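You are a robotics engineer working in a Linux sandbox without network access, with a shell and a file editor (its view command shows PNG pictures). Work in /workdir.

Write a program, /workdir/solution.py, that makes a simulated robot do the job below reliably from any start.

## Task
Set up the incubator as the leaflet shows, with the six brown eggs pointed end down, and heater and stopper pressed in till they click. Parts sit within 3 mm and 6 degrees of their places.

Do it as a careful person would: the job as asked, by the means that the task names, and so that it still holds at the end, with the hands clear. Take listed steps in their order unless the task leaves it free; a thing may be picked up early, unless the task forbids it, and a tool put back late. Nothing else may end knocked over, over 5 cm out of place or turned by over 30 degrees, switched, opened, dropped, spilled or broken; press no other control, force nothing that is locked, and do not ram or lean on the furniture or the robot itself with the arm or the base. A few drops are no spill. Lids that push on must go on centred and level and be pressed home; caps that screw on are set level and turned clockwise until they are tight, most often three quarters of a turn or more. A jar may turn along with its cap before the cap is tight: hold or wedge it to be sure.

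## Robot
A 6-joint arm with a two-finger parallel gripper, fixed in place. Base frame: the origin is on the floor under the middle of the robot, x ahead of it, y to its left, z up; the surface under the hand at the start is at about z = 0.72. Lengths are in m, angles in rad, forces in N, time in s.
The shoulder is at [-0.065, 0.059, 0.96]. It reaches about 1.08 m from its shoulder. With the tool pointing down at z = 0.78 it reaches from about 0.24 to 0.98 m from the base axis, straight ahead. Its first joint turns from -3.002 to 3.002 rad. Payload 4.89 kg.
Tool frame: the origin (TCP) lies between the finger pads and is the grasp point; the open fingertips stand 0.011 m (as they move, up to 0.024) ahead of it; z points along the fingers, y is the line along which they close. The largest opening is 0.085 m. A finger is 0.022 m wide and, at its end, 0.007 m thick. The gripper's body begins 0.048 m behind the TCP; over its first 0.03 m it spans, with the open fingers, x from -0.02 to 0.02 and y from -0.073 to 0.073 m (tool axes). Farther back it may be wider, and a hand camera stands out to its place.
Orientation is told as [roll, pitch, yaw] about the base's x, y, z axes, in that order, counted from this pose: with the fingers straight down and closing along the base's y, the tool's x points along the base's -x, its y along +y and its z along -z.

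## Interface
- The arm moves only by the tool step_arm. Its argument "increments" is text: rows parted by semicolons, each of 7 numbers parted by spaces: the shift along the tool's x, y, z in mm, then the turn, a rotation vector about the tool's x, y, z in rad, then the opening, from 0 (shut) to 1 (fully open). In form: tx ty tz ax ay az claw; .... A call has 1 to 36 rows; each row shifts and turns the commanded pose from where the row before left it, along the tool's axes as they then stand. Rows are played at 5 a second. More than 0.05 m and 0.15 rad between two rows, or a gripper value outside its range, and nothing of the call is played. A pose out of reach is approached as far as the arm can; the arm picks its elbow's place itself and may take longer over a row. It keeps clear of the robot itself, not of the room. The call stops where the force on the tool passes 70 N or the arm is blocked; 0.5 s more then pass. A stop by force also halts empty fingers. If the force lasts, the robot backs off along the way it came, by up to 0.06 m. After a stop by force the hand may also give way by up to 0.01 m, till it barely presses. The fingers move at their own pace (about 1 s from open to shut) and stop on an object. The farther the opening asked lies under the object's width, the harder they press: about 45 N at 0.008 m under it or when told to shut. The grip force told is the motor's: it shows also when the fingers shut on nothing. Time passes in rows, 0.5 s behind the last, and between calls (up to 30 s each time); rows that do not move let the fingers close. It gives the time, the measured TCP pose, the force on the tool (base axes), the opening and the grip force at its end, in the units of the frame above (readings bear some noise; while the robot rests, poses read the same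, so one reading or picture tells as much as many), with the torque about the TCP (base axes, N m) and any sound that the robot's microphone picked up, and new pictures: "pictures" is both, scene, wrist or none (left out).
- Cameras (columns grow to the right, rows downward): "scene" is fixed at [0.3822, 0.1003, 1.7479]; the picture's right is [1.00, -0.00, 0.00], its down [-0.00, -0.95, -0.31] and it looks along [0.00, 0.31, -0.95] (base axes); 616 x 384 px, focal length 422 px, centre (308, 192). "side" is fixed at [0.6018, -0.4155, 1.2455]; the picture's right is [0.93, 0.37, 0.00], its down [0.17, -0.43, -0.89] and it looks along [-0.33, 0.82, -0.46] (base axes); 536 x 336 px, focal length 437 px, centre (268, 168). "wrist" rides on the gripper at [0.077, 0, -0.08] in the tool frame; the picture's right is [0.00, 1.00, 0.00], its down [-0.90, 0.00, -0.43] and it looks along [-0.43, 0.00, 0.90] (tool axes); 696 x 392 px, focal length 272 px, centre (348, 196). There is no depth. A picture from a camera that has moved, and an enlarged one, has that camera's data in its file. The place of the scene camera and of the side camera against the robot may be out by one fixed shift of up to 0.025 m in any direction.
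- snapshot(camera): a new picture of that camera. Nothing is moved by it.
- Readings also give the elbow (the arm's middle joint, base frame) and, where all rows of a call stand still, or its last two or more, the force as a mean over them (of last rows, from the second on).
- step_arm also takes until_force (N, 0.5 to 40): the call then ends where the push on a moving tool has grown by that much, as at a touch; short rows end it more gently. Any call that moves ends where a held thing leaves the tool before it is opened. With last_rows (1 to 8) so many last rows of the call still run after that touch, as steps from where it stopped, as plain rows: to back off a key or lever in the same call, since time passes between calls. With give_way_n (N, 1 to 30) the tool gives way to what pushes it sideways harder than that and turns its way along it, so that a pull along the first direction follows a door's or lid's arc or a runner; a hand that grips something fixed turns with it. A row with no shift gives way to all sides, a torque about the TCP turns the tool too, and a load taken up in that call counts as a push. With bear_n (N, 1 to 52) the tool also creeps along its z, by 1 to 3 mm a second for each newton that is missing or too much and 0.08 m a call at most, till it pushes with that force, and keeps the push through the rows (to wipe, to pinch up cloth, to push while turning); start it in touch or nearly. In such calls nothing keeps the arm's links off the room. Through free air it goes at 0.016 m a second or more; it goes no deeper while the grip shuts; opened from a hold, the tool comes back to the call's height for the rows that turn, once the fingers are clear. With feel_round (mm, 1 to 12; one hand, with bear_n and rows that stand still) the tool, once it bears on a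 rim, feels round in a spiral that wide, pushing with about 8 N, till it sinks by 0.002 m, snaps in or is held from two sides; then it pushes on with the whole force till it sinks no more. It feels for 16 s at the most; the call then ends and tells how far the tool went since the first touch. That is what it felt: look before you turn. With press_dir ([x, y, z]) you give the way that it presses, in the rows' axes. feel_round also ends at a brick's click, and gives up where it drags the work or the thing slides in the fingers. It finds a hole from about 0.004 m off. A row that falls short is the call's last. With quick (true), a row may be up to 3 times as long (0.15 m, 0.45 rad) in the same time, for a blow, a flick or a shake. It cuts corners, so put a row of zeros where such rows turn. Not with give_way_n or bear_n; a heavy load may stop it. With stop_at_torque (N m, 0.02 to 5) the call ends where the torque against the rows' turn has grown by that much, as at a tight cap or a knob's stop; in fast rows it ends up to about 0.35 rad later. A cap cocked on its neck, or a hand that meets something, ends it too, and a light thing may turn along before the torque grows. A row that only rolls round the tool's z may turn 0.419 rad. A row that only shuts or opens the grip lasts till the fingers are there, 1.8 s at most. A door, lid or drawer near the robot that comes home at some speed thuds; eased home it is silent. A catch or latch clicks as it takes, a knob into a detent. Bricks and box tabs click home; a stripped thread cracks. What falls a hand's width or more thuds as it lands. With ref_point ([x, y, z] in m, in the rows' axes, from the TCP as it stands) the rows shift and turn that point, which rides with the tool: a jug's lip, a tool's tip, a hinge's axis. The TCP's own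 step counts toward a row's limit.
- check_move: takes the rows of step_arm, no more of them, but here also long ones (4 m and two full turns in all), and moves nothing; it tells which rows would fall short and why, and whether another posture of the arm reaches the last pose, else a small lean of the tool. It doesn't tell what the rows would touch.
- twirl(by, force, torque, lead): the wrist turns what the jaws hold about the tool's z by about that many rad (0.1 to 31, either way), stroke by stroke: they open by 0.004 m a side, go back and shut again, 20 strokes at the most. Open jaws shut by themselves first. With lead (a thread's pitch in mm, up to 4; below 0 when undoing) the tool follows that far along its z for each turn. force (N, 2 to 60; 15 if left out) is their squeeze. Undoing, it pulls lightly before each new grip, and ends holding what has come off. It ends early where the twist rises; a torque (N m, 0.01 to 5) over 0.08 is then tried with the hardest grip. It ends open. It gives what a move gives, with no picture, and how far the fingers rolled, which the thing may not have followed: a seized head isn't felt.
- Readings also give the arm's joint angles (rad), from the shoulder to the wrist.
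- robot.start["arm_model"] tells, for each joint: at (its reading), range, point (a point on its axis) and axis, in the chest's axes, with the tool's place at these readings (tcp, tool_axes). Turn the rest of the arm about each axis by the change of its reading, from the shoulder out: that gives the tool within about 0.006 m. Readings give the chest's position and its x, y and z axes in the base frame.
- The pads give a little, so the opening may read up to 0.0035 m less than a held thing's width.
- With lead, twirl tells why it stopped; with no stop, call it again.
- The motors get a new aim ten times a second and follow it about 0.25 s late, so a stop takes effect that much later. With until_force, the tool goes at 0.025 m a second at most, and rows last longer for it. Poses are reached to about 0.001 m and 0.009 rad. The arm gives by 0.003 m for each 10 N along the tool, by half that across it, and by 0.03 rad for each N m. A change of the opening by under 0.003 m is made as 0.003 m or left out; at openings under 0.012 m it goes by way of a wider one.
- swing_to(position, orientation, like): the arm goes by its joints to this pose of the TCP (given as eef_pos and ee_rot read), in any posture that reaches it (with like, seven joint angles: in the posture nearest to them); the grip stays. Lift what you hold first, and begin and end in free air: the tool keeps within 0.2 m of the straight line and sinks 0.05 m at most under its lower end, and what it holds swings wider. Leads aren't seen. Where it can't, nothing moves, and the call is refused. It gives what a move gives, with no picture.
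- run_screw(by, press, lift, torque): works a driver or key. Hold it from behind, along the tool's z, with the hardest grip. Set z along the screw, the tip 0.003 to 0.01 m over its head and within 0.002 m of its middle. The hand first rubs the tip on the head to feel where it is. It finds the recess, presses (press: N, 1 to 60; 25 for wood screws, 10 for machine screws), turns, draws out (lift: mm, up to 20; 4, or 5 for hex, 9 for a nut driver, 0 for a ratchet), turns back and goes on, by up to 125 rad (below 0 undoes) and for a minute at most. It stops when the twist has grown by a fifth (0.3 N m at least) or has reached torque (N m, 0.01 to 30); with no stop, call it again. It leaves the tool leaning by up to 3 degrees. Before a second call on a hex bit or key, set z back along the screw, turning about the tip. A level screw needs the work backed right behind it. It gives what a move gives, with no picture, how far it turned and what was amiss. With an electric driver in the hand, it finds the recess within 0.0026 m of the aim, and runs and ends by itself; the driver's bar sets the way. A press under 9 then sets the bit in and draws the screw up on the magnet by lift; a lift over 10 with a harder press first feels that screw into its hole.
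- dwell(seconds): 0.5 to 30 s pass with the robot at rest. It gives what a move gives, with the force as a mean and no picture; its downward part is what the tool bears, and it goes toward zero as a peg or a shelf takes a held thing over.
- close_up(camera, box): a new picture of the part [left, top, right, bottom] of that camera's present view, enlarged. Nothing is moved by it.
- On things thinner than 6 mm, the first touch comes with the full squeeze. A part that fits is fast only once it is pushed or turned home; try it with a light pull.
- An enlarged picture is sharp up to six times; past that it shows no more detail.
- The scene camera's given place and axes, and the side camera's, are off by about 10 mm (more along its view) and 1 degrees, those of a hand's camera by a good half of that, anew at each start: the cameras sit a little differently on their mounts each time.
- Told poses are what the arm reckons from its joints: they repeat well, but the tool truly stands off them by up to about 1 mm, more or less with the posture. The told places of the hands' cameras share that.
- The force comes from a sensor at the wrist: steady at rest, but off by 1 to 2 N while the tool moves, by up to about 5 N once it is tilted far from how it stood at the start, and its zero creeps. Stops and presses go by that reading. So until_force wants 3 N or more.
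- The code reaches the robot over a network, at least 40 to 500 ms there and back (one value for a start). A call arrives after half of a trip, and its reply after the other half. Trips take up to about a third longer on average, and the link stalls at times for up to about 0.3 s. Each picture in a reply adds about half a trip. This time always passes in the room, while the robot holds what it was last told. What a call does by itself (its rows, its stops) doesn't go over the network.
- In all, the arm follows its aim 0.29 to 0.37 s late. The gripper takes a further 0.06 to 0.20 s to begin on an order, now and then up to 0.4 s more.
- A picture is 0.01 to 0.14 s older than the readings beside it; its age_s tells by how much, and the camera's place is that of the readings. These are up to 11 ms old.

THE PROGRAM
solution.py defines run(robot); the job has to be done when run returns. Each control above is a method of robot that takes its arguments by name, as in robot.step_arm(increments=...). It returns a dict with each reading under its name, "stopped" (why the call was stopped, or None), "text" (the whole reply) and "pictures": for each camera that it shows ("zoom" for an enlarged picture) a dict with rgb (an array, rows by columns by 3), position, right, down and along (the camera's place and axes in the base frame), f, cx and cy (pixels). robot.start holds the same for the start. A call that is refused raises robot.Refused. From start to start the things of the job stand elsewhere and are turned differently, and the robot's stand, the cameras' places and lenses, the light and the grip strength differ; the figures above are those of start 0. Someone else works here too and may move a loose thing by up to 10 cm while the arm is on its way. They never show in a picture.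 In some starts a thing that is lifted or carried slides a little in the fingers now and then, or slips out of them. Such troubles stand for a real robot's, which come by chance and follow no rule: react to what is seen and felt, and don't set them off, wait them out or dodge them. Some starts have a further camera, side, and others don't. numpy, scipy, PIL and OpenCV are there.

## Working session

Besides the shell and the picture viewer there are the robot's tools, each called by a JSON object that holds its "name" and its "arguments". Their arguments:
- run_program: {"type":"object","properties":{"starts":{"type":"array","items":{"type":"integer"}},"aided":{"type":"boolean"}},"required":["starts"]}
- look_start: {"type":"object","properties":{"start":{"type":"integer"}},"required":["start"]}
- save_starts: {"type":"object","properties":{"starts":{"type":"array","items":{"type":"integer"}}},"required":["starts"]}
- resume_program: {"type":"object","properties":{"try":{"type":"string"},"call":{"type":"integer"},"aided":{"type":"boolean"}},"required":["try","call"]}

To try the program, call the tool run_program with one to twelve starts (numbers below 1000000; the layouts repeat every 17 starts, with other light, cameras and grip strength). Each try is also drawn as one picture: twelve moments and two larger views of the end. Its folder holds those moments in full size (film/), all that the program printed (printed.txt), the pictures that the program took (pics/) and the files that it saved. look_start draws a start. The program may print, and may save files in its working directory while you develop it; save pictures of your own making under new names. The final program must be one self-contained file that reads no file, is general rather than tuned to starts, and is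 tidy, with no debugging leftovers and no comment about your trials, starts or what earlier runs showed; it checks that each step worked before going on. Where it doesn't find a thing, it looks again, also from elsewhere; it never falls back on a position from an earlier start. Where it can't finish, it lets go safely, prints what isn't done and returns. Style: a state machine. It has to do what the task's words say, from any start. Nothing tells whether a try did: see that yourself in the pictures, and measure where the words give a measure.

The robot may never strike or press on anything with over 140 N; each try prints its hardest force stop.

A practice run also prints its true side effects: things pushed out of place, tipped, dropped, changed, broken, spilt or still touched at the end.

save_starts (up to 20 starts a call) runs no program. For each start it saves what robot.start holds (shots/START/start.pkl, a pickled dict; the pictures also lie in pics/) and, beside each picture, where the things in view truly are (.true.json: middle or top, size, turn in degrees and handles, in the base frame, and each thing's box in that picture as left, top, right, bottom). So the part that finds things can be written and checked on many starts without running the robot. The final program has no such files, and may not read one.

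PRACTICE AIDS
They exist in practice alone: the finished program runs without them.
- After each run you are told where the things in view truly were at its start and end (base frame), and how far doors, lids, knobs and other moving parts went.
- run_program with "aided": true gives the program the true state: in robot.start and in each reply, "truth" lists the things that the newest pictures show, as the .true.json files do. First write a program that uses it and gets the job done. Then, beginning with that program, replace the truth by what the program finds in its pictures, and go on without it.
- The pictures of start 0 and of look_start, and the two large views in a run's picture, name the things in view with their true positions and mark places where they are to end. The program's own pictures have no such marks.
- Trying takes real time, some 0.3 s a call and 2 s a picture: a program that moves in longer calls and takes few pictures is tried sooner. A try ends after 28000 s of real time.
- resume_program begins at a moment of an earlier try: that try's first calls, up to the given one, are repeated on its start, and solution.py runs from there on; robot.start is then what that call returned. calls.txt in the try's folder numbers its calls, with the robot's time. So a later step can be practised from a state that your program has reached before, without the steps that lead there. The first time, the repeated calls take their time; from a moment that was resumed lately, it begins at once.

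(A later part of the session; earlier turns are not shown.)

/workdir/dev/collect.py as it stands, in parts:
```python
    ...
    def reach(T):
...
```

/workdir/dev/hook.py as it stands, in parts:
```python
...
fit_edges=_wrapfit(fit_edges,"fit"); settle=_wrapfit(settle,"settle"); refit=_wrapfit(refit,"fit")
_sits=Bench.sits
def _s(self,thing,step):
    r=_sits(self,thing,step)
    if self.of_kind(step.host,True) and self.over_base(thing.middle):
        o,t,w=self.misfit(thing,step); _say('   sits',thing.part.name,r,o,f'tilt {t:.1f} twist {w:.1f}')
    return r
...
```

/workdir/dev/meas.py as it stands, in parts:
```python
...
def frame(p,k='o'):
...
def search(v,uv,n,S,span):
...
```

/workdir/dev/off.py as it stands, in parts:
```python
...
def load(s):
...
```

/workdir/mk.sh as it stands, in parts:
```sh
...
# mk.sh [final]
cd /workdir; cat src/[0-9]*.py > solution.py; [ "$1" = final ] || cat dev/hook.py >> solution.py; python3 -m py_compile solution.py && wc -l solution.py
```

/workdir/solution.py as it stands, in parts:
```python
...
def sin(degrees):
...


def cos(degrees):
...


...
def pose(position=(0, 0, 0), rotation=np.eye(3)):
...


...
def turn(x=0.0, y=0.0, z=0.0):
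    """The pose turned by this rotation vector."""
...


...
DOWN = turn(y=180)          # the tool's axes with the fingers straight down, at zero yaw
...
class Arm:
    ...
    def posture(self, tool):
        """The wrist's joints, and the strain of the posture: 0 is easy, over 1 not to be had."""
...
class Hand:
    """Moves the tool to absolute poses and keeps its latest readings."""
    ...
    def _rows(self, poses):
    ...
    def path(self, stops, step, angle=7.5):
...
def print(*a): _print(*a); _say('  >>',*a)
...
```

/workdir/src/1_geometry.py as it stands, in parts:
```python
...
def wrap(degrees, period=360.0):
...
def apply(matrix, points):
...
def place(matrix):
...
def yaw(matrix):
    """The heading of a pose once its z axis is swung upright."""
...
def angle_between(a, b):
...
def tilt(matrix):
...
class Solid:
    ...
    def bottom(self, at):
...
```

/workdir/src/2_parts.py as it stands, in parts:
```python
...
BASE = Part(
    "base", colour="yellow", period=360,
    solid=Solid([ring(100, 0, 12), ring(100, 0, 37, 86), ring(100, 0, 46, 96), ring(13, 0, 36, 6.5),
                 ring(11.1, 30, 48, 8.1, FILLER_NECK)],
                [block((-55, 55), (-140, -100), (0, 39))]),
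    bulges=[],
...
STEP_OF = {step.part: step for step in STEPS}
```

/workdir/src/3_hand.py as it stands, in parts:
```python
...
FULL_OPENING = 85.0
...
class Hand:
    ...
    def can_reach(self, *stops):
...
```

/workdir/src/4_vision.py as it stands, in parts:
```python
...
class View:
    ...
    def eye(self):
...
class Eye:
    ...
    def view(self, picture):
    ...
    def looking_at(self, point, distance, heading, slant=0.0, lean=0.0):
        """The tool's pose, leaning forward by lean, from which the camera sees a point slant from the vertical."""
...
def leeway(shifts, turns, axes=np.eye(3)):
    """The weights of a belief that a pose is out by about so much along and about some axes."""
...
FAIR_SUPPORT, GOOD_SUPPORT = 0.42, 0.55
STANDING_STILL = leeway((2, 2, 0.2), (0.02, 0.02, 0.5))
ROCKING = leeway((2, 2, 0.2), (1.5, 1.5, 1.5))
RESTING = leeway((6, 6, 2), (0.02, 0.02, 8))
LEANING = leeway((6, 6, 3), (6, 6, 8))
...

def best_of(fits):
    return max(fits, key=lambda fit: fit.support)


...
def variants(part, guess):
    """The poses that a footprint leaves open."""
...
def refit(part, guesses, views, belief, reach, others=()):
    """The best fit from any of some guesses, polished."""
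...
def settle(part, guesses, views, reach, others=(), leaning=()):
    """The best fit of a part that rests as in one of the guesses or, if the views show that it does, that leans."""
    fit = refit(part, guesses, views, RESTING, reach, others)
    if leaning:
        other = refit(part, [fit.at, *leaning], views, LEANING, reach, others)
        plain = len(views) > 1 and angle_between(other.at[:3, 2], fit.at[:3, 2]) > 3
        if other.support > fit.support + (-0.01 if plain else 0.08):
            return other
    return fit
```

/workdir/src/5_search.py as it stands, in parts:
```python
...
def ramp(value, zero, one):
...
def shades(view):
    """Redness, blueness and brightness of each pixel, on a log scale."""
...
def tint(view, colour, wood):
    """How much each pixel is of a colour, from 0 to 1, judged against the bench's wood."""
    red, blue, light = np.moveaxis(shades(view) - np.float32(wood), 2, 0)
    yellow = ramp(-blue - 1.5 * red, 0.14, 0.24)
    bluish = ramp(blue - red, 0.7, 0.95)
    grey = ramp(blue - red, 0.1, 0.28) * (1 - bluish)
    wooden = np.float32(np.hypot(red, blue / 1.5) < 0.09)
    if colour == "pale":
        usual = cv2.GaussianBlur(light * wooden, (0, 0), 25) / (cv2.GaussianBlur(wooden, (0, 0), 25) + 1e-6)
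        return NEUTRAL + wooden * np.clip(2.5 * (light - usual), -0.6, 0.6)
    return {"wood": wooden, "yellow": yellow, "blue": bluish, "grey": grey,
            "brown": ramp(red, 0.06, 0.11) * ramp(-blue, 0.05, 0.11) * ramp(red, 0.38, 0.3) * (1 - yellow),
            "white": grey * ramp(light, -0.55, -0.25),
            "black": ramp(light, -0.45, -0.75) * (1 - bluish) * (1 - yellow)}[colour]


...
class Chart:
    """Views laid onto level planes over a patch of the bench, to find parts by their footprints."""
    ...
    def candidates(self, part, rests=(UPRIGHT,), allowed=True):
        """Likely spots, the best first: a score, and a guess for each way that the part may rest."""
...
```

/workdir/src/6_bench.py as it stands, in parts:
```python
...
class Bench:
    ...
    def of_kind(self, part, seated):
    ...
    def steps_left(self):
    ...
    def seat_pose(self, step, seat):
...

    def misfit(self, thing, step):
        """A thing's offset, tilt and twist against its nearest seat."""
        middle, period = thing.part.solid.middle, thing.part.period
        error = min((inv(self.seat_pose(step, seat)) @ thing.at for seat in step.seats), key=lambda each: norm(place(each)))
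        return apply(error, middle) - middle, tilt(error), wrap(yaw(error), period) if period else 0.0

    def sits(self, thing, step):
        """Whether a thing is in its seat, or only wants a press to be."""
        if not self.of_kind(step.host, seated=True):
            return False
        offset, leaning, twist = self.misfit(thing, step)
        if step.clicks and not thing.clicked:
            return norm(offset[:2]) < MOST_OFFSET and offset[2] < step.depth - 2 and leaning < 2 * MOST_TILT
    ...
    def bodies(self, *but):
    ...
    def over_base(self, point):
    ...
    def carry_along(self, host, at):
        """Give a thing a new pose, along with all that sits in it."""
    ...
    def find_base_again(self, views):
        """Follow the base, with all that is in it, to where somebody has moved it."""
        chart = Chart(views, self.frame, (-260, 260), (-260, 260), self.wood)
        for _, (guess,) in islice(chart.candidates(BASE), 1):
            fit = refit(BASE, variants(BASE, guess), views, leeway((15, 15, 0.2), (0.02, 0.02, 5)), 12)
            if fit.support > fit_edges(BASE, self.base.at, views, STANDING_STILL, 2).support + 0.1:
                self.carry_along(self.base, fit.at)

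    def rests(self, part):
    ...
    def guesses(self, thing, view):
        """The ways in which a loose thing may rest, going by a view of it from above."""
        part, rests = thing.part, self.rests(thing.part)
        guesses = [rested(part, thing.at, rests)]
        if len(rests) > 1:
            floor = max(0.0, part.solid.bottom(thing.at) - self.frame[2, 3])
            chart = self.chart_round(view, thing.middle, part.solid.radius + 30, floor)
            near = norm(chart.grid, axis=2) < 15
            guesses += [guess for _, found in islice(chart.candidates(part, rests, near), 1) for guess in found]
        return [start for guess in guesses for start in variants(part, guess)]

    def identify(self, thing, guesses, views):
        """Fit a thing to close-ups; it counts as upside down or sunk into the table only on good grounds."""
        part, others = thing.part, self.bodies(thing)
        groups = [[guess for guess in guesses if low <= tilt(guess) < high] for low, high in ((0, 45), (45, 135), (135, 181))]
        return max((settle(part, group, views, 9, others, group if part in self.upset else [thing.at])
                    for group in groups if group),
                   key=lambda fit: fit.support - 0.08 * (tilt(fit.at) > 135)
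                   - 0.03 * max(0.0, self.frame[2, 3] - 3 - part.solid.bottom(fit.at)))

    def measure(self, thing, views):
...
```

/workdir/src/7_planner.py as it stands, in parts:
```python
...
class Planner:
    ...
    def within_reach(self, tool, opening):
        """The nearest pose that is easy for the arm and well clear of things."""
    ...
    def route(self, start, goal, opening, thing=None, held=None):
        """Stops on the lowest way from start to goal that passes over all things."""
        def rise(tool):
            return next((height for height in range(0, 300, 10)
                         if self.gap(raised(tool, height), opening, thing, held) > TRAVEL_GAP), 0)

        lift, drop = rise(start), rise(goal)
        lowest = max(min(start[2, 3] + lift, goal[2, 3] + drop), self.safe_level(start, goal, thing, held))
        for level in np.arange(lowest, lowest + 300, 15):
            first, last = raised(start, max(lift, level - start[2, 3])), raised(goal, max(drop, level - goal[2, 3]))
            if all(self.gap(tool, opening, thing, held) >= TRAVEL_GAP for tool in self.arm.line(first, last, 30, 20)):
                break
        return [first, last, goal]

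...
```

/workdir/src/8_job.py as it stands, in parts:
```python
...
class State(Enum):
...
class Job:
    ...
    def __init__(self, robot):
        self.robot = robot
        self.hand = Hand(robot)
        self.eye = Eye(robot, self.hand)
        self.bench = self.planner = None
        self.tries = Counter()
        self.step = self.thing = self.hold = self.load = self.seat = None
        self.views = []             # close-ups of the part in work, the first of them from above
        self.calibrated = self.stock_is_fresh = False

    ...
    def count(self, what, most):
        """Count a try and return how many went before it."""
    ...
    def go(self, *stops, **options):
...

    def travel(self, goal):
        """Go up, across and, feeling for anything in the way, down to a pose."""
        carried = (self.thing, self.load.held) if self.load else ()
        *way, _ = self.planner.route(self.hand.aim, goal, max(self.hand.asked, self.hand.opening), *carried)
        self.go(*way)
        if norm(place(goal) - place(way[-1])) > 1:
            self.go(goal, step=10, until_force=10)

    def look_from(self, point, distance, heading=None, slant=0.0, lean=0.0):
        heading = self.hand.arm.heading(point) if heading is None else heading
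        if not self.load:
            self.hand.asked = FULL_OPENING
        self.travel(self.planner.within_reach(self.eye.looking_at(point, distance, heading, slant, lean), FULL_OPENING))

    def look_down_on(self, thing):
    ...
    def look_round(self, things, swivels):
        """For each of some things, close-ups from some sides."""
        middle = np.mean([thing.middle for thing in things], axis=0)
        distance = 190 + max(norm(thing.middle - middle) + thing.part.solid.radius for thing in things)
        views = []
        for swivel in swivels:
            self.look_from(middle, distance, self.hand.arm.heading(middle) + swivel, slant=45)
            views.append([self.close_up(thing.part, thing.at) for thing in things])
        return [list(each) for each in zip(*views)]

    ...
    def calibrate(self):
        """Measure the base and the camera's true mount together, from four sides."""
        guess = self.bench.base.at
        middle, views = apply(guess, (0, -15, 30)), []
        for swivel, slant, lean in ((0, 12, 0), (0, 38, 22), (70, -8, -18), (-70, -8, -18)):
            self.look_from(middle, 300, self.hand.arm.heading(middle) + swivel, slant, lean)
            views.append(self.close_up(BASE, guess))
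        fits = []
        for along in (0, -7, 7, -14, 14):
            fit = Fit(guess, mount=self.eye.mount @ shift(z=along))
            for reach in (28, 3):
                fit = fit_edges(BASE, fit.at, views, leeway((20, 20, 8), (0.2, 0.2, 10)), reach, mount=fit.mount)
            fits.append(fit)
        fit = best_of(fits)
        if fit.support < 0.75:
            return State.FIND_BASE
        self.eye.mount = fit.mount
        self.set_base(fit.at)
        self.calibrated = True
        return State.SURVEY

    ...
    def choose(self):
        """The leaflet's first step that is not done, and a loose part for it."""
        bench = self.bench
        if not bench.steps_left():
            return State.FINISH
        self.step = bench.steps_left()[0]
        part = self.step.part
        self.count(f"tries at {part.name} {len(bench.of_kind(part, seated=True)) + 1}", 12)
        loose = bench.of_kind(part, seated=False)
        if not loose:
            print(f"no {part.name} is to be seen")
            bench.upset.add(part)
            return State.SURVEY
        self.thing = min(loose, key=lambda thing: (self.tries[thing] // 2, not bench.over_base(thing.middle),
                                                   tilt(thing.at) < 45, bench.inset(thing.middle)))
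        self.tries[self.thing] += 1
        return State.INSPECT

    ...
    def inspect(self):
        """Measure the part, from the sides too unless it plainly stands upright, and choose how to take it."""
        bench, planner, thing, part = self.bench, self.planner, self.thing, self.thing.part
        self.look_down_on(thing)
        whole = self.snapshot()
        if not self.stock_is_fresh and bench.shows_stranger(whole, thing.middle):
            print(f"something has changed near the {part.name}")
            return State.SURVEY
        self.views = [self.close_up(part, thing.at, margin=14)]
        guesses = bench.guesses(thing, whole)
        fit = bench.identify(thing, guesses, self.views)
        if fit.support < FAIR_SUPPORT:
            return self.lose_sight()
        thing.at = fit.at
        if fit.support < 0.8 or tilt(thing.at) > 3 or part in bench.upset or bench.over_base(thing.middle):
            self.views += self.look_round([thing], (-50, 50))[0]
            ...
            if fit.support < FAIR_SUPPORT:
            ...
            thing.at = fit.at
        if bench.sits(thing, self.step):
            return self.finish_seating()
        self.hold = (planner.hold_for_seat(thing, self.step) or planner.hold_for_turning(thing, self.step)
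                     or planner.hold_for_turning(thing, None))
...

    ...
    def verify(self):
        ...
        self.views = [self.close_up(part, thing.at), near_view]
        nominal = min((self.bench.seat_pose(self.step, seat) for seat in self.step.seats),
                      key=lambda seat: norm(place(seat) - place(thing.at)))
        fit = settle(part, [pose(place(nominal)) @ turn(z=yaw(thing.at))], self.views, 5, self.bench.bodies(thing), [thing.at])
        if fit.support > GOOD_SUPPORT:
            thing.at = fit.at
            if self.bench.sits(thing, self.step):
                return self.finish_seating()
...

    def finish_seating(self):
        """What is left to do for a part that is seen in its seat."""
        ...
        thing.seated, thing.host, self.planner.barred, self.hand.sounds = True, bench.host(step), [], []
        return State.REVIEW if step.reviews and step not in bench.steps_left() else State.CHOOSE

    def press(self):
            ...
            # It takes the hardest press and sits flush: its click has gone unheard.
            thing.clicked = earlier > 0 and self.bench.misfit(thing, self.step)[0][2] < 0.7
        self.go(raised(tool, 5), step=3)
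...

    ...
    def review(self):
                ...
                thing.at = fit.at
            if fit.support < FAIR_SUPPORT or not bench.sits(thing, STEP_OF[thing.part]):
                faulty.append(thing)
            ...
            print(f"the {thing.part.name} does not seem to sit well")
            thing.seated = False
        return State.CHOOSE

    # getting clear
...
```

View /workdir/m.png

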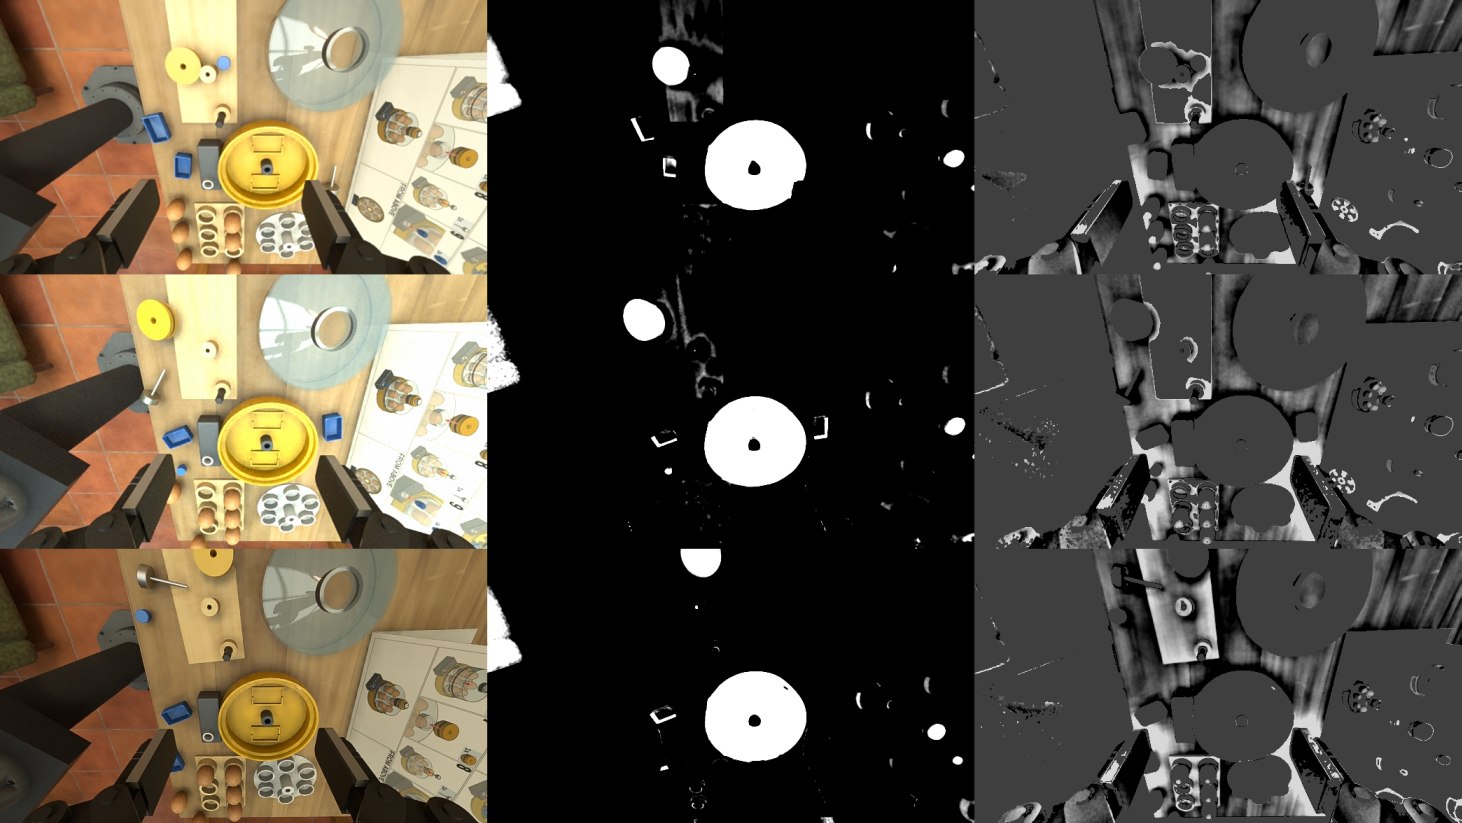

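```bash
cd /workdir && for s in 107 113; do echo == $s; tac runs/029_start$s/log.txt | awk '{print} /^REVIEW.*stopper/{n++} n>=1 && /^PRESS/{exit}' | tac | cut -c1-200 | head -70; done
```

```text
== 107
PRESS call455 t667 stopper w85.3/0 
   call458 t674 {'until_force': 10} pos [505.2 390.4 816.7] F [-0.1, -0.1, 0.9] w0.0/34 
   call460 t678 {'until_force': 4} pos [505.4 389.4 806.3] F [0.2, -0.3, 0.7] w0.0/36 stopped in row 9: F
   call461 t680 {'bear_n': 12} pos [506.  389.6 805.9] F [-1.6, -1.4, 12.0] w0.0/36 
   call462 t682 {'bear_n': 20} pos [505.9 389.2 805. ] F [-3.1, -4.5, 19.1] w0.0/36 heard: snap
VERIFY call464 t685 stopper w0.0/34 
   fit#197 base sup 1.00 seen 0.12 at [556.25 482.88 743.99] moved [ 0.01 -0.43  0.  ] tilt 0.1 turned [ 0.    0.   -0.01]
   fit#198 stopper sup 1.00 seen 1.00 at [505.35 389.9  770.7 ] moved [ 0.22 -0.15  0.24] tilt 0.0 turned [ 0.   -0.   -0.12]
   sits stopper True [0.26 0.06 0.24] tilt 0.0 twist 0.0
REVIEW call468 t687 stopper w85.3/0 
   fit#199 base sup 0.93 seen 0.18 at [556.13 482.87 743.89] moved [-0.1  -0.43 -0.1 ] tilt 0.1 turned [-0.   -0.    0.65]
   fit#200 dome sup 0.95 seen 0.33 at [570.9  497.88 806.65] moved [ 0.51 -0.91 -0.36] tilt 0.0 turned [-0.    0.    1.08]
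   sits dome True [ 0.04  0.71 -0.31] tilt 0.0 twist 0.0
   fit#201 heater sup 0.98 seen 0.30 at [570.72 497.82 863.05] moved [-0.33 -0.62 -0.54] tilt 0.0 turned [-0.   -0.    1.85]
   sits heater True [-0.04 -0.18  0.11] tilt 0.0 twist 0.0
   fit#202 thermometer sup 0.97 seen 0.05 at [567.2  500.58 857.5 ] moved [-4.18  2.49  0.53] tilt 3.7 turned [ 2.99  2.18 -1.53]
   sits thermometer False [-4.2  -1.53  0.85] tilt 3.7 twist 0.0
   fit#203 stopper sup 0.95 seen 1.00 at [504.85 389.92 770.69] moved [-0.5   0.02 -0.01] tilt 0.0 turned [ 0.   -0.   -9.97]
   sits stopper True [-0.11 -0.28  0.23] tilt 0.0 twist 0.0
  >> the thermometer does not seem to sit well
CHOOSE call486 t697 stopper w85.3/0 
INSPECT call486 t697 thermometer w85.3/0 
   fit#204 thermometer sup 1.00 seen 0.51 at [571.37 498.34 848.4 ] moved [ 4.17 -2.24 -9.1 ] tilt 1.4 turned [-61.45 -42.96   0.91]
   fit#205 thermometer sup 0.61 seen 0.36 at [574.47 498.72 845.78] moved [ 3.1   0.38 -2.61] tilt 5.0 turned [-19.06 -77.51  -9.12]
   sits thermometer False [  1.22   3.66 -10.87] tilt 5.0 twist 0.0
  >> found no way to take the thermometer
SURVEY call493 t708 thermometer w85.3/0 
CHOOSE call501 t751 thermometer w85.3/0 
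INSPECT call501 t751 thermometer w85.3/0 
   fit#216 thermometer sup 0.94 seen 0.57 at [575.07 500.48 848.45] moved [0.6  1.76 2.67] tilt 6.2 turned [-27.15  64.35   2.1 ]
   fit#217 thermometer sup 0.51 seen 0.32 at [576.92 490.05 852.54] moved [  1.85 -10.43   4.09] tilt 17.7 turned [-50.67  56.83 -12.51]
   sits thermometer False [ 9.87  1.15 -4.11] tilt 17.7 twist 0.0
  >> found no way to take the thermometer
SURVEY call508 t764 thermometer w85.3/0 
CHOOSE call516 t806 thermometer w85.3/0 
INSPECT call516 t806 thermometer w85.3/0 
   fit#228 thermometer sup 0.96 seen 0.57 at [571.72 498.98 848.33] moved [-5.2   8.93 -4.21] tilt 0.2 turned [62.88 42.4   2.92]
   fit#229 thermometer sup 0.96 seen 0.43 at [571.57 498.14 856.97] moved [-0.15 -0.84  8.64] tilt 0.4 turned [65.61 38.64  2.64]
   sits thermometer True [0.18 0.89 0.32] tilt 0.4 twist 0.0
   dial -0.6017089062740979
CHOOSE call523 t819 thermometer w85.3/0 
FINISH call523 t819 thermometer w85.3/0 
  >> the incubator is set up
  >> TRUTH [('base', 0), ('pot', 0), ('pot', 0), ('thermometer', 0), ('egg', 0), ('egg', 0), ('dome', 0), ('egg', 0), ('egg', 0), ('carrier', 0), ('egg', 0), ('shaft', 0), ('egg', 0), ('heater', 0), (
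== 113
PRESS call434 t584 stopper w85.1/0 
   call437 t591 {'until_force': 10} pos [434.4 318.8 816. ] F [0.2, -0.1, -0.4] w0.0/29 
   call439 t594 {'until_force': 4} pos [435. 319. 806.] F [-0.2, 0.1, -0.2] w0.0/29 stopped in row 8: F
   call440 t597 {'bear_n': 12} pos [435.2 319.1 805.7] F [-2.9, -1.0, 12.7] w0.0/27 
   call441 t599 {'bear_n': 20} pos [435.2 319.2 805.6] F [-4.1, -1.8, 20.0] w0.0/27 
   call442 t601 {'bear_n': 28} pos [434.7 318.8 804.1] F [-7.0, -3.3, 27.4] w0.0/27 heard: snap
VERIFY call444 t604 stopper w0.0/29 
   fit#188 base sup 1.00 seen 0.10 at [485.63 411.95 743.31] moved [-0.05 -0.19  0.  ] tilt 0.2 turned [ 0.  0. -0.]
   fit#189 stopper sup 0.99 seen 1.00 at [434.73 319.02 770.26] moved [0.04 0.22 0.47] tilt 0.0 turned [ 0.   -0.   -0.71]
   sits stopper True [-0.13  0.18  0.47] tilt 0.0 twist 0.0
REVIEW call448 t606 stopper w85.1/0 
   fit#190 base sup 0.91 seen 0.19 at [485.46 412.35 743.42] moved [-0.21  0.2   0.12] tilt 0.1 turned [ 0.    0.   -0.61]
   fit#191 dome sup 0.88 seen 0.36 at [499.76 425.41 806.52] moved [-0.37  0.05  0.24] tilt 0.0 turned [-0.   -0.   -0.32]
   sits dome True [ 0.5  -0.64  0.23] tilt 0.0 twist 0.0
   fit#192 heater sup 0.97 seen 0.35 at [499.8  425.75 862.53] moved [ 0.19  0.2  -0.42] tilt 0.0 turned [0.   0.   5.56]
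   sits heater True [-0.32  0.12 -0.28] tilt 0.0 twist 0.0
   fit#193 thermometer sup 0.95 seen 0.06 at [496.6  425.5  857.05] moved [-3.54  0.05  0.8 ] tilt 3.3 turned [-1.15  3.12  0.55]
   sits thermometer False [-0.88 -3.09  0.91] tilt 3.3 twist 0.0
   fit#194 stopper sup 0.92 seen 1.00 at [434.8  318.91 770.6 ] moved [ 0.07 -0.11  0.34] tilt 0.0 turned [ 0.   -0.   -3.11]
   sits stopper True [0.   0.15 0.81] tilt 0.0 twist 0.0
  >> the thermometer does not seem to sit well
CHOOSE call466 t615 stopper w85.1/0 
INSPECT call466 t615 thermometer w85.1/0 
   fit#195 thermometer sup 0.99 seen 0.50 at [500.05 425.54 847.76] moved [ 3.46  0.04 -9.29] tilt 1.8 turned [ 26.03 -69.57   0.59]
   fit#196 thermometer sup 0.96 seen 0.43 at [500.39 425.7  856.07] moved [0.33 0.16 8.31] tilt 0.4 turned [ 40.21 -64.95  -1.41]
   sits thermometer True [ 0.26  0.53 -0.06] tilt 0.4 twist 0.0
   dial -0.05890237656177533
CHOOSE call473 t626 thermometer w85.1/0 
FINISH call473 t626 thermometer w85.1/0 
  >> the incubator is set up
  >> TRUTH [('base', 0), ('pot', 0), ('pot', 0), ('thermometer', 0), ('egg', 0), ('egg', 0), ('dome', 0), ('egg', 0), ('egg', 0), ('carrier', 0), ('egg', 0), ('shaft', 0), ('egg', 1), ('heater', 0), (
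```

```bash
cd /workdir && python3 dev/replay.py 029_start107 202 205
```

```text
(no output)
```

View /workdir/m.png

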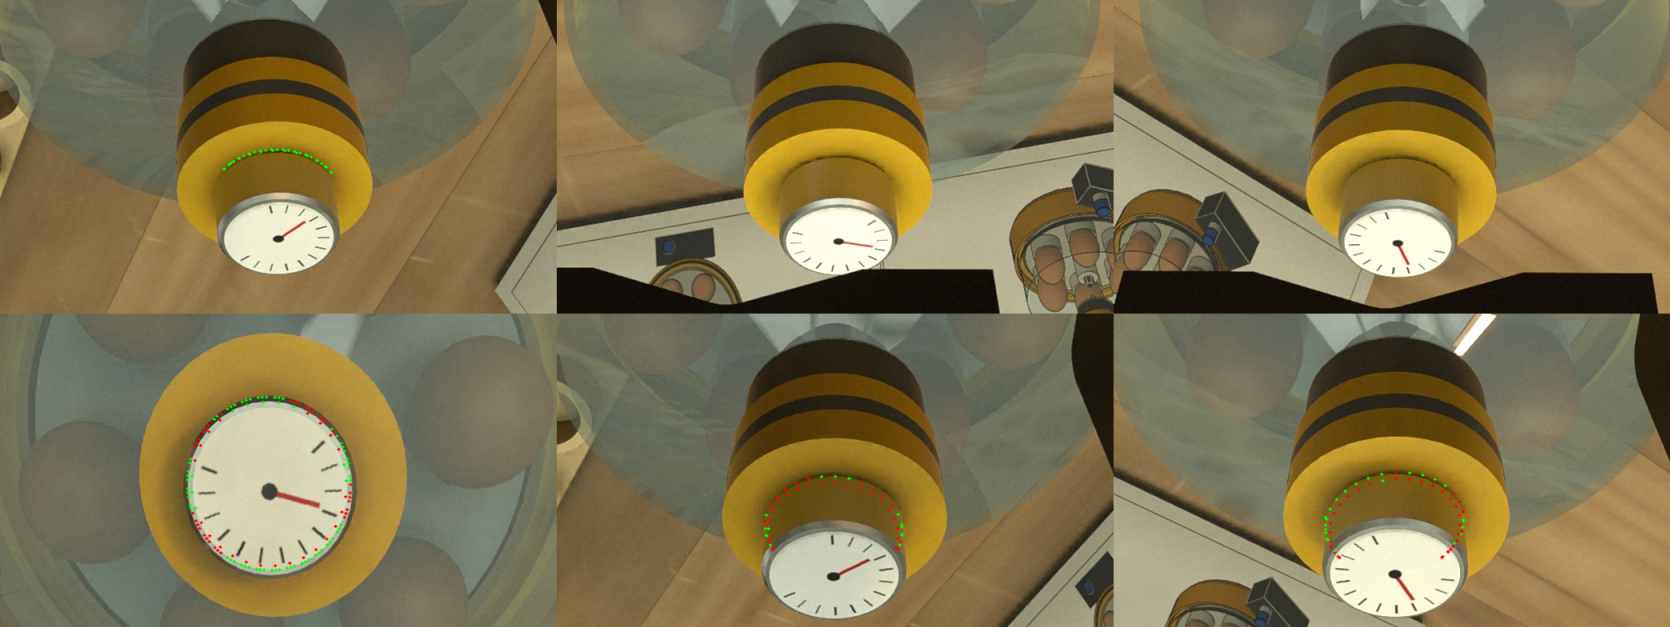

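```bash
cd /workdir && grep -h -B3 "out of reach$" runs/029_start1{02,14}/log.txt | cut -c1-500; grep -l "out of reach" runs/02[89]*/log.txt; grep -h "out of reach" runs/02[89]*/log.txt | cut -c1-330 | head -20
```

```text
   sits stopper True [-0.39 -0.09 -0.18] tilt 0.0 twist 0.0
REVIEW call522 t846 stopper w85.2/0 
   call529 t854 {} pos [ 222.4  330.3 1005. ] F [-0.1, 0.4, 0.2] w85.2/0 out of reach, approached as far as the arm can: row 10 (row 10: the arm would meet the robot's body; short by 0.016 m and 0.087 rad)
  >> review: a pose was out of reach
--
   sits stopper True [0.12 0.17 0.19] tilt 0.0 twist 0.0
REVIEW call423 t593 stopper w85.1/0 
   call430 t599 {} pos [ 222.1  329.7 1003.2] F [0.6, 1.2, 0.9] w85.1/0 out of reach, approached as far as the arm can: row 9 (row 9: the arm would meet the robot's body; short by 0.017 m and 0.087 rad)
  >> review: a pose was out of reach
runs/029_start102/log.txt
runs/029_start114/log.txt
   call529 t854 {} pos [ 222.4  330.3 1005. ] F [-0.1, 0.4, 0.2] w85.2/0 out of reach, approached as far as the arm can: row 10 (row 10: the arm would meet the robot's body; short by 0.016 m and 0.087 rad)
  >> review: a pose was out of reach
   call531 t856 {} pos [ 222.4  330.7 1005.9] F [0.0, 0.3, -0.1] w85.2/0 out of reach, approached as far as the arm can: row 1 (row 1: the arm would meet the robot's body; short by 0.007 m and 0.0 rad)
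   call430 t599 {} pos [ 222.1  329.7 1003.2] F [0.6, 1.2, 0.9] w85.1/0 out of reach, approached as far as the arm can: row 9 (row 9: the arm would meet the robot's body; short by 0.017 m and 0.087 rad)
  >> review: a pose was out of reach
   call432 t601 {} pos [ 222.1  330.  1004.1] F [0.5, 1.1, 0.3] w85.1/0 out of reach, approached as far as the arm can: row 1 (row 1: the arm would meet the robot's body; short by 0.007 m and 0.0 rad)
```

```bash
cd /workdir && cat > dev/x8.py <<'E'
def run(robot):
    hand = Hand(robot); arm = hand.arm
    for heading in (10, 30, 56, 80, 110):
        for z in (820, 900, 1000, 1100):
            out = []
            for lean, twist in ((0, 0), (20, 0), (0, 60), (0, -60)):
                def P(r):
                    p = np.array([r * cos(heading), r * sin(heading), z])
                    return pose(p) @ turn(z=arm.heading(p) + twist) @ turn(y=-lean) @ DOWN
                first = hand.path([P(560)], 150, 30)
                rs = np.arange(545, 200, -15)
                t = robot.check_move(increments=hand._rows(first + [P(r) for r in rs]))["text"]
                m = re.search(r"row (\d+)", t) if "every row" not in t else None
                if m:
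                    r = rs[max(0, int(m.group(1)) - len(first) - 1)]
                    j, strain = arm.posture(P(r))
                    h = arm.heading(j[0]); left = np.array([-sin(h), cos(h), 0])
                    v = j[1] - arm.side * left - arm.shoulder; s = norm(v)
                    el = np.degrees(np.arctan2(v[2], v @ np.array([cos(h), sin(h), 0])) + np.arccos((425 ** 2 + s * s - 392 ** 2) / (2 * 425 * s)))
                    out.append(f"r{r} span{s:.0f} el{el:.0f} st{strain:.1f} {'body' if 'body' in t else 'other'}")
                else:
                    out.append("ok")
            print(heading, z, " | ".join(out))
    print(t)
E
cat src/[123]*.py dev/x8.py > solution.py
```

```text
(no output)
```

{"name": "run_program", "arguments": {"starts": [102], "aided": true}}

```text
start 102: the program ran to its end; ended at 14 s after 80 calls; force stops 0; side effects: none; picture: runs/030_start102/film.png
truly, at the start (base frame, m): incubator base middle [0.38, 0.448, 0.744], turned -45.0 degrees; blue water pot middle [0.257, 0.331, 0.73], turned 158.0 degrees; blue water pot middle [0.469, 0.581, 0.73], turned -123.0 degrees; stem thermometer middle [0.159, 0.398, 0.737], turned 11.0 degrees; brown egg middle [0.34, 0.208, 0.747], turned 118.0 degrees; brown egg middle [0.449, 0.302, 0.755], turned -45.0 degrees; clear dome middle [0.283, 0.665, 0.77], turned -45.0 degrees; brown egg middle [0.496, 0.255, 0.755], turned -45.0 degrees; brown egg middle [0.519, 0.09, 0.747], turned 28.0 degrees; white egg carrier middle [0.604, 0.358, 0.74], turned -46.0 degrees; brown egg middle [0.542, 0.209, 0.755], turned -45.0 degrees; black drive shaft middle [0.25, 0.48, 0.761], turned -45.0 degrees; brown egg middle [0.449, 0.209, 0.755],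 turned -45.0 degrees; yellow heater middle [0.1, 0.493, 0.739], turned -11.0 degrees; blue filler stopper middle [0.318, 0.266, 0.73], turned -126.0 degrees; wooden egg stand middle [0.472, 0.232, 0.732], turned -45.0 degrees
truly, at the end (base frame, m): incubator base middle [0.38, 0.448, 0.744], turned -45.0 degrees; blue water pot middle [0.257, 0.331, 0.73], turned 158.0 degrees; blue water pot middle [0.469, 0.581, 0.73], turned -123.0 degrees; stem thermometer middle [0.159, 0.398, 0.737], turned 11.0 degrees; brown egg middle [0.34, 0.208, 0.747], turned 118.0 degrees; brown egg middle [0.449, 0.302, 0.755], turned -45.0 degrees; clear dome middle [0.283, 0.665, 0.77], turned -45.0 degrees; brown egg middle [0.496, 0.255, 0.755], turned -45.0 degrees; brown egg middle [0.519, 0.09, 0.747], turned 28.0 degrees; white egg carrier middle [0.604, 0.358, 0.74], turned -46.0 degrees; brown egg middle [0.542, 0.209, 0.755], turned -45.0 degrees; black drive shaft middle [0.25, 0.48, 0.761], turned -45.0 degrees; brown egg middle [0.449, 0.209, 0.755], turned -45.0 degrees; yellow heater middle [0.1, 0.493, 0.739], turned -11.0 degrees; blue filler stopper middle [0.318, 0.266, 0.73], turned -126.0 degrees; wooden egg stand middle [0.472, 0.232, 0.732], turned -45.0 degrees
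span142 el89 st1.7 body | r305 span147 el111 st1.6 body | r305 span147 el111 st1.6 body
10 900 r260 span189 el142 st1.0 body | r335 span148 el131 st1.6 body | r260 span189 el142 st1.0 body | r260 span189 el142 st1.0 body
10 1000 ok | ok | r230 span282 el152 st0.0 body | r230 span282 el152 st0.0 body
10 1100 ok | ok | ok | ok
30 820 r290 span142 el113 st1.7 body | r380 span135 el90 st1.8 body | r290 span142 el113 st1.7 body | r290 span142 el113 st1.7 body
30 900 r260 span192 el138 st1.0 body | r335 span153 el128 st1.5 body | r245 span187 el144 st1.0 body | r245 span187 el144 st1.0 body
30 1000 ok | ok | r230 span283 el149 st0.0 body | r230 span283 el149 st0.0 body
30 1100 ok | ok | ok | ok
56 820 r275 span148 el111 st1.6 body | r365 span141 el89 st1.7 body | r275 span148 el111 st1.6 body | r275 span148 el111 st1.6 body
56 900 r335 span252 el111 st0.1 body | r365 span187 el113 st1.0 body | r335 span252 el111 st0.1 body | r335 span252 el111 st0.1 body
56 1000 r380 span360 el111 st0.0 body | r440 span314 el110 st0.0 body | r380 span360 el111 st0.0 body | r380 span360 el111 st0.0 body
56 1100 r410 span460 el109 st0.0 body | r470 span412 el110 st0.0 body | r410 span460 el109 st0.0 body | r410 span460 el109 st0.0 body
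80 820 r260 span157 el108 st1.5 body | r335 span136 el90 st1.8 body | r260 span157 el108 st1.5 body | r260 span157 el108 st1.5 body
80 900 r320 span260 el109 st0.0 body | r350 span194 el110 st0.9 body | r320 span260 el109 st0.0 body | r320 span260 el109 st0.0 body
80 1000 r365 span366 el109 st0.0 body | r425 span321 el108 st0.0 body | r365 span366 el109 st0.0 body | r365 span366 el109 st0.0 body
80 1100 r395 span465 el107 st0.0 body | r470 span427 el106 st0.0 body | r395 span465 el107 st0.0 body | r395 span465 el107 st0.0 body
110 820 r260 span184 el101 st1.1 body | r305 span136 el90 st1.8 body | r260 span184 el101 st1.1 body | r260 span184 el101 st1.1 body
110 900 r350 span309 el98 st0.0 body | r380 span244 el98 st0.2 body | r350 span309 el98 st0.0 body | r350 span309 el98 st0.0 body
110 1000 r410 span421 el97 st0.0 body | r545 span442 el86 st0.0 body | r410 span421 el97 st0.0 body | r410 span421 el97 st0.0 body
110 1100 r440 span514 el96 st0.0 body | r545 span502 el91 st0.0 body | r440 span514 el96 st0.0 body | r440 span514 el96 st0.0 body
would fall short: row 14, 15, 16, 17, 18, 19, 20, 21, 22, 23, 24, 25, 26, 27, 28, 29 (row 14: the arm would meet the robot's body; short by 0.004 m and 0.0 rad; another posture of the arm reaches the last pose)
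```

```bash
cd /workdir && for d in runs/02[89]_*; do echo "== $d: $(grep -v TRUTH $d/printed.txt | uniq -c | head -8 | awk '{$1=$1; printf "%s; ", $0}' | cut -c1-420)"; done
```

```text
== runs/028_start24: 1 the water pot has slid 8 mm in the fingers; 1 something has changed near the stopper; 1 the incubator is set up; 
== runs/028_start25: 1 the dome is not where it was; 1 the incubator is set up; 
== runs/028_start26: 1 the incubator is set up; 
== runs/028_start30: 1 the incubator is set up; 
== runs/029_start100: 1 the dome is not where it was; 1 something has changed near the heater; 1 no thermometer is to be seen; 1 the incubator is set up; 
== runs/029_start101: 1 something has changed near the heater; 1 the incubator is set up; 
== runs/029_start102: 1 something has changed near the thermometer; 2 grasp: the fingers met something at the thermometer; 1 review: a pose was out of reach; 1 the incubator is set up; 
== runs/029_start103: 1 the incubator is set up; 
== runs/029_start104: 1 the incubator is set up; 
== runs/029_start105: 1 the water pot has slid 5 mm in the fingers; 1 the water pot is not where it was; 1 grasp: the part has slipped out of the fingers; 1 the stopper does not seem to sit well; 1 the stopper is not where it was; 10 found no way to take the stopper; 1 giving up: too many tries at stopper 1; 1 not done: stopper; 
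== runs/029_start106: 1 grasp: the part has slipped out of the fingers; 1 carry: the part has slipped out of the fingers; 1 no egg is to be seen; 3 the egg is not where it was; 1 no egg is to be seen; 1 the egg is not where it was; 5 no egg is to be seen; 1 giving up: too many tries at egg 6; 
== runs/029_start107: 1 the thermometer does not seem to sit well; 2 found no way to take the thermometer; 1 the incubator is set up; 
== runs/029_start108: 2 grasp: the part has slipped out of the fingers; 1 the incubator is set up; 
== runs/029_start112: 1 the dome is not where it was; 1 the incubator is set up; 
== runs/029_start113: 1 the thermometer does not seem to sit well; 1 the incubator is set up; 
== runs/029_start114: 1 review: a pose was out of reach; 1 the incubator is set up; 
```

```bash
cd /workdir && cp -r src old/src_029 && python3 - <<'E'
import re
def sub(f,a,b):
    s=open(f).read(); assert s.count(a)==1,(f,a,s.count(a)); open(f,'w').write(s.replace(a,b))
# tint
sub('src/5_search.py','''    red, blue, light = np.moveaxis(shades(view) - np.float32(wood), 2, 0)
    yellow =''','''    red, blue, light = np.moveaxis(shades(view) - np.float32(wood), 2, 0)
    glare = ramp(view.smooth[..., 0], 225, 250)         # on bright wood the red saturates first
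    red = np.maximum(red, red * (1 - glare))
    yellow =''')
sub('src/5_search.py','''    wooden = np.float32(np.hypot(red, blue / 1.5) < 0.09)
    if colour == "pale":
''','''    wooden = np.float32(np.hypot(red, blue / (1.5 + 1.5 * glare * (colour == "pale"))) < 0.09)
    if colour == "pale":
''')
# ranking
sub('src/4_vision.py','''def best_of(fits):
    return max(fits, key=lambda fit: fit.support)
''','''def best_of(fits, doubt=lambda fit: 0.0):
    """The best supported of some fits; one that hides much more of the part than another counts for less."""
    fits = list(fits)
    most_seen = max(fit.seen for fit in fits) + 1e-6
    return max(fits, key=lambda fit: fit.support * min(1.0, 1.6 * fit.seen / most_seen) - doubt(fit))
''')
sub('src/4_vision.py','''    if leaning:
        other = refit(part, [fit.at, *leaning], views, LEANING, reach, others)
        plain = len(views) > 1 and angle_between(other.at[:3, 2], fit.at[:3, 2]) > 3
        if other.support > fit.support + (-0.01 if plain else 0.08):
            return other
    return fit
''','''    if not leaning:
        return fit
    other = refit(part, [fit.at, *leaning], views, LEANING, reach, others)
    plain = len(views) > 1 and angle_between(other.at[:3, 2], fit.at[:3, 2]) > 3
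    return best_of([fit, other], lambda each: (each is other) * (-0.01 if plain else 0.08))
''')
sub('src/6_bench.py','''        return max((settle(part, group, views, 9, others, group if part in self.upset else [thing.at])
                    for group in groups if group),
                   key=lambda fit: fit.support - 0.08 * (tilt(fit.at) > 135)
                   - 0.03 * max(0.0, self.frame[2, 3] - 3 - part.solid.bottom(fit.at)))
''','''        fits = [settle(part, group, views, 9, others, group if part in self.upset else [thing.at])
                for group in groups if group]
        return best_of(fits, lambda fit: 0.08 * (tilt(fit.at) > 135)
                       + 0.03 * max(0.0, self.frame[2, 3] - 3 - part.solid.bottom(fit.at)))
''')
sub('src/6_bench.py','''        return [start for guess in guesses for start in variants(part, guess)]

    def identify''','''        if self.over_base(thing.middle) and self.of_kind(STEP_OF[part].host, seated=True):
            guesses.append(self.as_if_seated(thing))
        return [start for guess in guesses for start in variants(part, guess)]

    def identify''')
sub('src/6_bench.py','''    def misfit(self, thing, step):
        """A thing's offset, tilt and twist against its nearest seat."""
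        middle, period = thing.part.solid.middle, thing.part.period
        error = min((inv(self.seat_pose(step, seat)) @ thing.at for seat in step.seats), key=lambda each: norm(place(each)))
        return apply(error, middle) - middle, tilt(error), wrap(yaw(error), period) if period else 0.0

    def sits(self, thing, step):
        """Whether a thing is in its seat, or only wants a press to be."""
        if not self.of_kind(step.host, seated=True):
            return False
        offset, leaning, twist = self.misfit(thing, step)
''','''    def nearest_seat(self, thing):
        step = STEP_OF[thing.part]
        return min((self.seat_pose(step, seat) for seat in step.seats), key=lambda at: norm(place(at) - place(thing.at)))

    def as_if_seated(self, thing):
        return pose(place(self.nearest_seat(thing))) @ turn(z=yaw(thing.at))

    def misfit(self, thing):
        """A thing's offset, tilt and twist against its nearest seat."""
        middle, period = thing.part.solid.middle, thing.part.period
        error = inv(self.nearest_seat(thing)) @ thing.at
        return apply(error, middle) - middle, tilt(error), wrap(yaw(error), period) if period else 0.0

    def sits(self, thing):
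        """Whether a thing is in its seat, or only wants a press to be."""
        step = STEP_OF[thing.part]
        if not self.of_kind(step.host, seated=True):
            return False
        offset, leaning, twist = self.misfit(thing)
''')
sub('src/6_bench.py','''        """Follow the base, with all that is in it, to where somebody has moved it."""
        chart = Chart(views, self.frame, (-260, 260), (-260, 260), self.wood)
        for _, (guess,) in islice(chart.candidates(BASE), 1):
            fit = refit(BASE, variants(BASE, guess), views, leeway((15, 15, 0.2), (0.02, 0.02, 5)), 12)
            if fit.support > fit_edges(BASE, self.base.at, views, STANDING_STILL, 2).support + 0.1:
                self.carry_along(self.base, fit.at)
''','''        """Follow the base, with all that is in it, if somebody has moved it."""
        def fit_at(guess, belief, reach):
            riders = [(thing.part.solid, guess @ inv(self.base.at) @ thing.at) for thing in self.things if thing.host]
            return refit(BASE, [guess], views, belief, reach, riders)

        still = fit_at(self.base.at, STANDING_STILL, 3)
        if still.support > GOOD_SUPPORT:
            return
        chart = Chart(views, self.frame, (-260, 260), (-260, 260), self.wood)
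        for _, (spot,) in islice(chart.candidates(BASE), 1):
            middle = pose(spot @ (*BASE.solid.middle[:2], 0, 1))
            fit = best_of(fit_at(spot @ turn(z=yaw(self.base.at) - yaw(spot) + twist), SHIFTED, 12)
                          for twist in range(-60, 61, 6))
            if fit.support > max(GOOD_SUPPORT, still.support + 0.15):
                self.carry_along(self.base, fit.at)
'''.replace("            middle = pose(spot @ (*BASE.solid.middle[:2], 0, 1))\n",""))
sub('src/4_vision.py','''RESTING = leeway''','''SHIFTED = leeway((15, 15, 0.2), (0.02, 0.02, 5))
RESTING = leeway''')
# job
J='src/8_job.py'
sub(J,'''    def travel(self, goal):
        """Go up, across and, feeling for anything in the way, down to a pose."""
        carried = (self.thing, self.load.held) if self.load else ()
        *way, _ = self.planner.route(self.hand.aim, goal, max(self.hand.asked, self.hand.opening), *carried)
        self.go(*way)
        if norm(place(goal) - place(way[-1])) > 1:
            self.go(goal, step=10, until_force=10)

    def look_from(self, point, distance, heading=None, slant=0.0, lean=0.0):
        heading = self.hand.arm.heading(point) if heading is None else heading
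        if not self.load:
            self.hand.asked = FULL_OPENING
        self.travel(self.planner.within_reach(self.eye.looking_at(point, distance, heading, slant, lean), FULL_OPENING))
''','''    def travel(self, *goals):
        """Go up, across and, feeling for anything in the way, down to the first of some poses that is in reach."""
        carried = (self.thing, self.load.held) if self.load else ()
        for goal in goals:
            way = self.planner.route(self.hand.aim, goal, max(self.hand.asked, self.hand.opening), *carried)
            if goal is goals[-1] or self.hand.can_reach(*way, goal):
                break
        self.go(*way)
        if norm(place(goal) - place(way[-1])) > 1:
            self.go(goal, step=10, until_force=10)

    def look_from(self, point, distance, heading=None, slant=0.0, lean=0.0):
        """Point the camera at a spot; where the arm cannot take a slanting view, from more nearly above."""
        heading = self.hand.arm.heading(point) if heading is None else heading
        if not self.load:
            self.hand.asked = FULL_OPENING
        eased = range(0, max(1, int(slant) - 5), 10)
        tools = [self.eye.looking_at(point, distance, heading, slant - less, lean - less) for less in eased]
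        self.travel(*[self.planner.within_reach(tool, FULL_OPENING) for tool in tools])
''')
sub('src/7_planner.py','''        return [first, last, goal]''','''        return [first, last]''')
sub('src/7_planner.py','''"""Stops on the lowest way from start to goal that passes over all things."""''','''"""The two stops on the lowest way from start to goal that passes over all things."""''')
sub(J,'''self.hand.arm.heading(middle) + swivel, slant=45)''','''self.hand.arm.heading(middle) + swivel, slant=45, lean=10)''')
sub(J,'''        fit = best_of(fits)
        if fit.support < 0.75:''','''        fit = best_of(fits)
        fit = best_of([fit, fit_edges(BASE, fit.at @ turn(z=180), views, belief, 3, mount=fit.mount)])
        if fit.support < 0.75:''')
sub(J,'''        fits = []
        for along''','''        fits, belief = [], leeway((20, 20, 8), (0.2, 0.2, 10))
        for along''')
sub(J,'''fit_edges(BASE, fit.at, views, leeway((20, 20, 8), (0.2, 0.2, 10)), reach, mount=fit.mount)''','''fit_edges(BASE, fit.at, views, belief, reach, mount=fit.mount)''')
sub(J,'''        if bench.sits(thing, self.step):
            return self.finish_seating()
        self.hold''','''        if bench.sits(thing):
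            return self.finish_seating()
        self.hold''')
sub(J,'''        nominal = min((self.bench.seat_pose(self.step, seat) for seat in self.step.seats),
                      key=lambda seat: norm(place(seat) - place(thing.at)))
        fit = settle(part, [pose(place(nominal)) @ turn(z=yaw(thing.at))], self.views, 5, self.bench.bodies(thing), [thing.at])
''','''        fit = settle(part, [self.bench.as_if_seated(thing)], self.views, 5, self.bench.bodies(thing), [thing.at])
''')
sub(J,'''            if self.bench.sits(thing, self.step):''','''            if self.bench.sits(thing):''')
sub(J,'''self.bench.misfit(thing, self.step)[0][2]''','''self.bench.misfit(thing)[0][2]''')
sub(J,'''not bench.sits(thing, STEP_OF[thing.part]):''','''not bench.sits(thing):''')
sub(J,'''        return State.REVIEW if step.reviews and step not in bench.steps_left() else State.CHOOSE
''','''        self.review_due = bool(step.reviews) and step not in bench.steps_left()
        return State.CHOOSE
''')
sub(J,'''        self.calibrated = self.stock_is_fresh = False''','''        self.calibrated = self.stock_is_fresh = self.review_due = False''')
sub(J,'''        if not bench.steps_left():
            return State.FINISH
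''','''        if self.review_due:
            return State.REVIEW
        if not bench.steps_left():
            return State.FINISH
''')
sub(J,'''            thing.seated = False
        return State.CHOOSE''','''            thing.seated = False
        self.review_due = False
        return State.CHOOSE''')
sub('dev/hook.py','''def _s(self,thing,step):
    r=_sits(self,thing,step)
    if self.of_kind(step.host,True) and self.over_base(thing.middle):
        o,t,w=self.misfit(thing,step)''','''def _s(self,thing):
    r=_sits(self,thing)
    if self.of_kind(STEP_OF[thing.part].host,True) and self.over_base(thing.middle):
        o,t,w=self.misfit(thing)''')
E
./mk.sh; cat dev/t_survey.py
```

```text
2081 solution.py
exec(open('dev/off.py').read())
benches={}
for s in range(17):
    d=load(s); vs=views_of(d,'survey',d['mount']); T=true_things(d); t0=time.time()
    b=Bench(d['base']); b.learn_table(vs); b.take_stock(vs); msg=[]
    for part in SEARCH_ORDER:
        got=b.of_kind(part,False)
        if len(got)!=part.count: msg.append(f'{part.name} {len(got)}')
        for th in got:
            tr=[(norm(th.middle-c),t) for p,c,at,t in T if p is part]
            if tr:
                e,t=min(tr,key=lambda x:x[0])
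                if e>3.5 or abs(tilt(th.at)-t['tilt'])>8: msg.append(f"{part.name} e{e:.1f} tilt {tilt(th.at):.0f}/{t['tilt']}")
    L=b.of_kind(LEAFLET,False)
    print(s,f'{time.time()-t0:.1f}s',b.outline[:,0].min(0).round(),b.outline[:,0].max(0).round(),[(apply(inv(b.frame),place(l.at)).round(),round(yaw(inv(b.frame)@l.at))) for l in L],msg)
    benches[s]=(b.frame,b.wood,b.outline,[(t.part.name,t.at) for t in b.things])
pickle.dump(benches,open('dev/benches.pkl','wb'))
```

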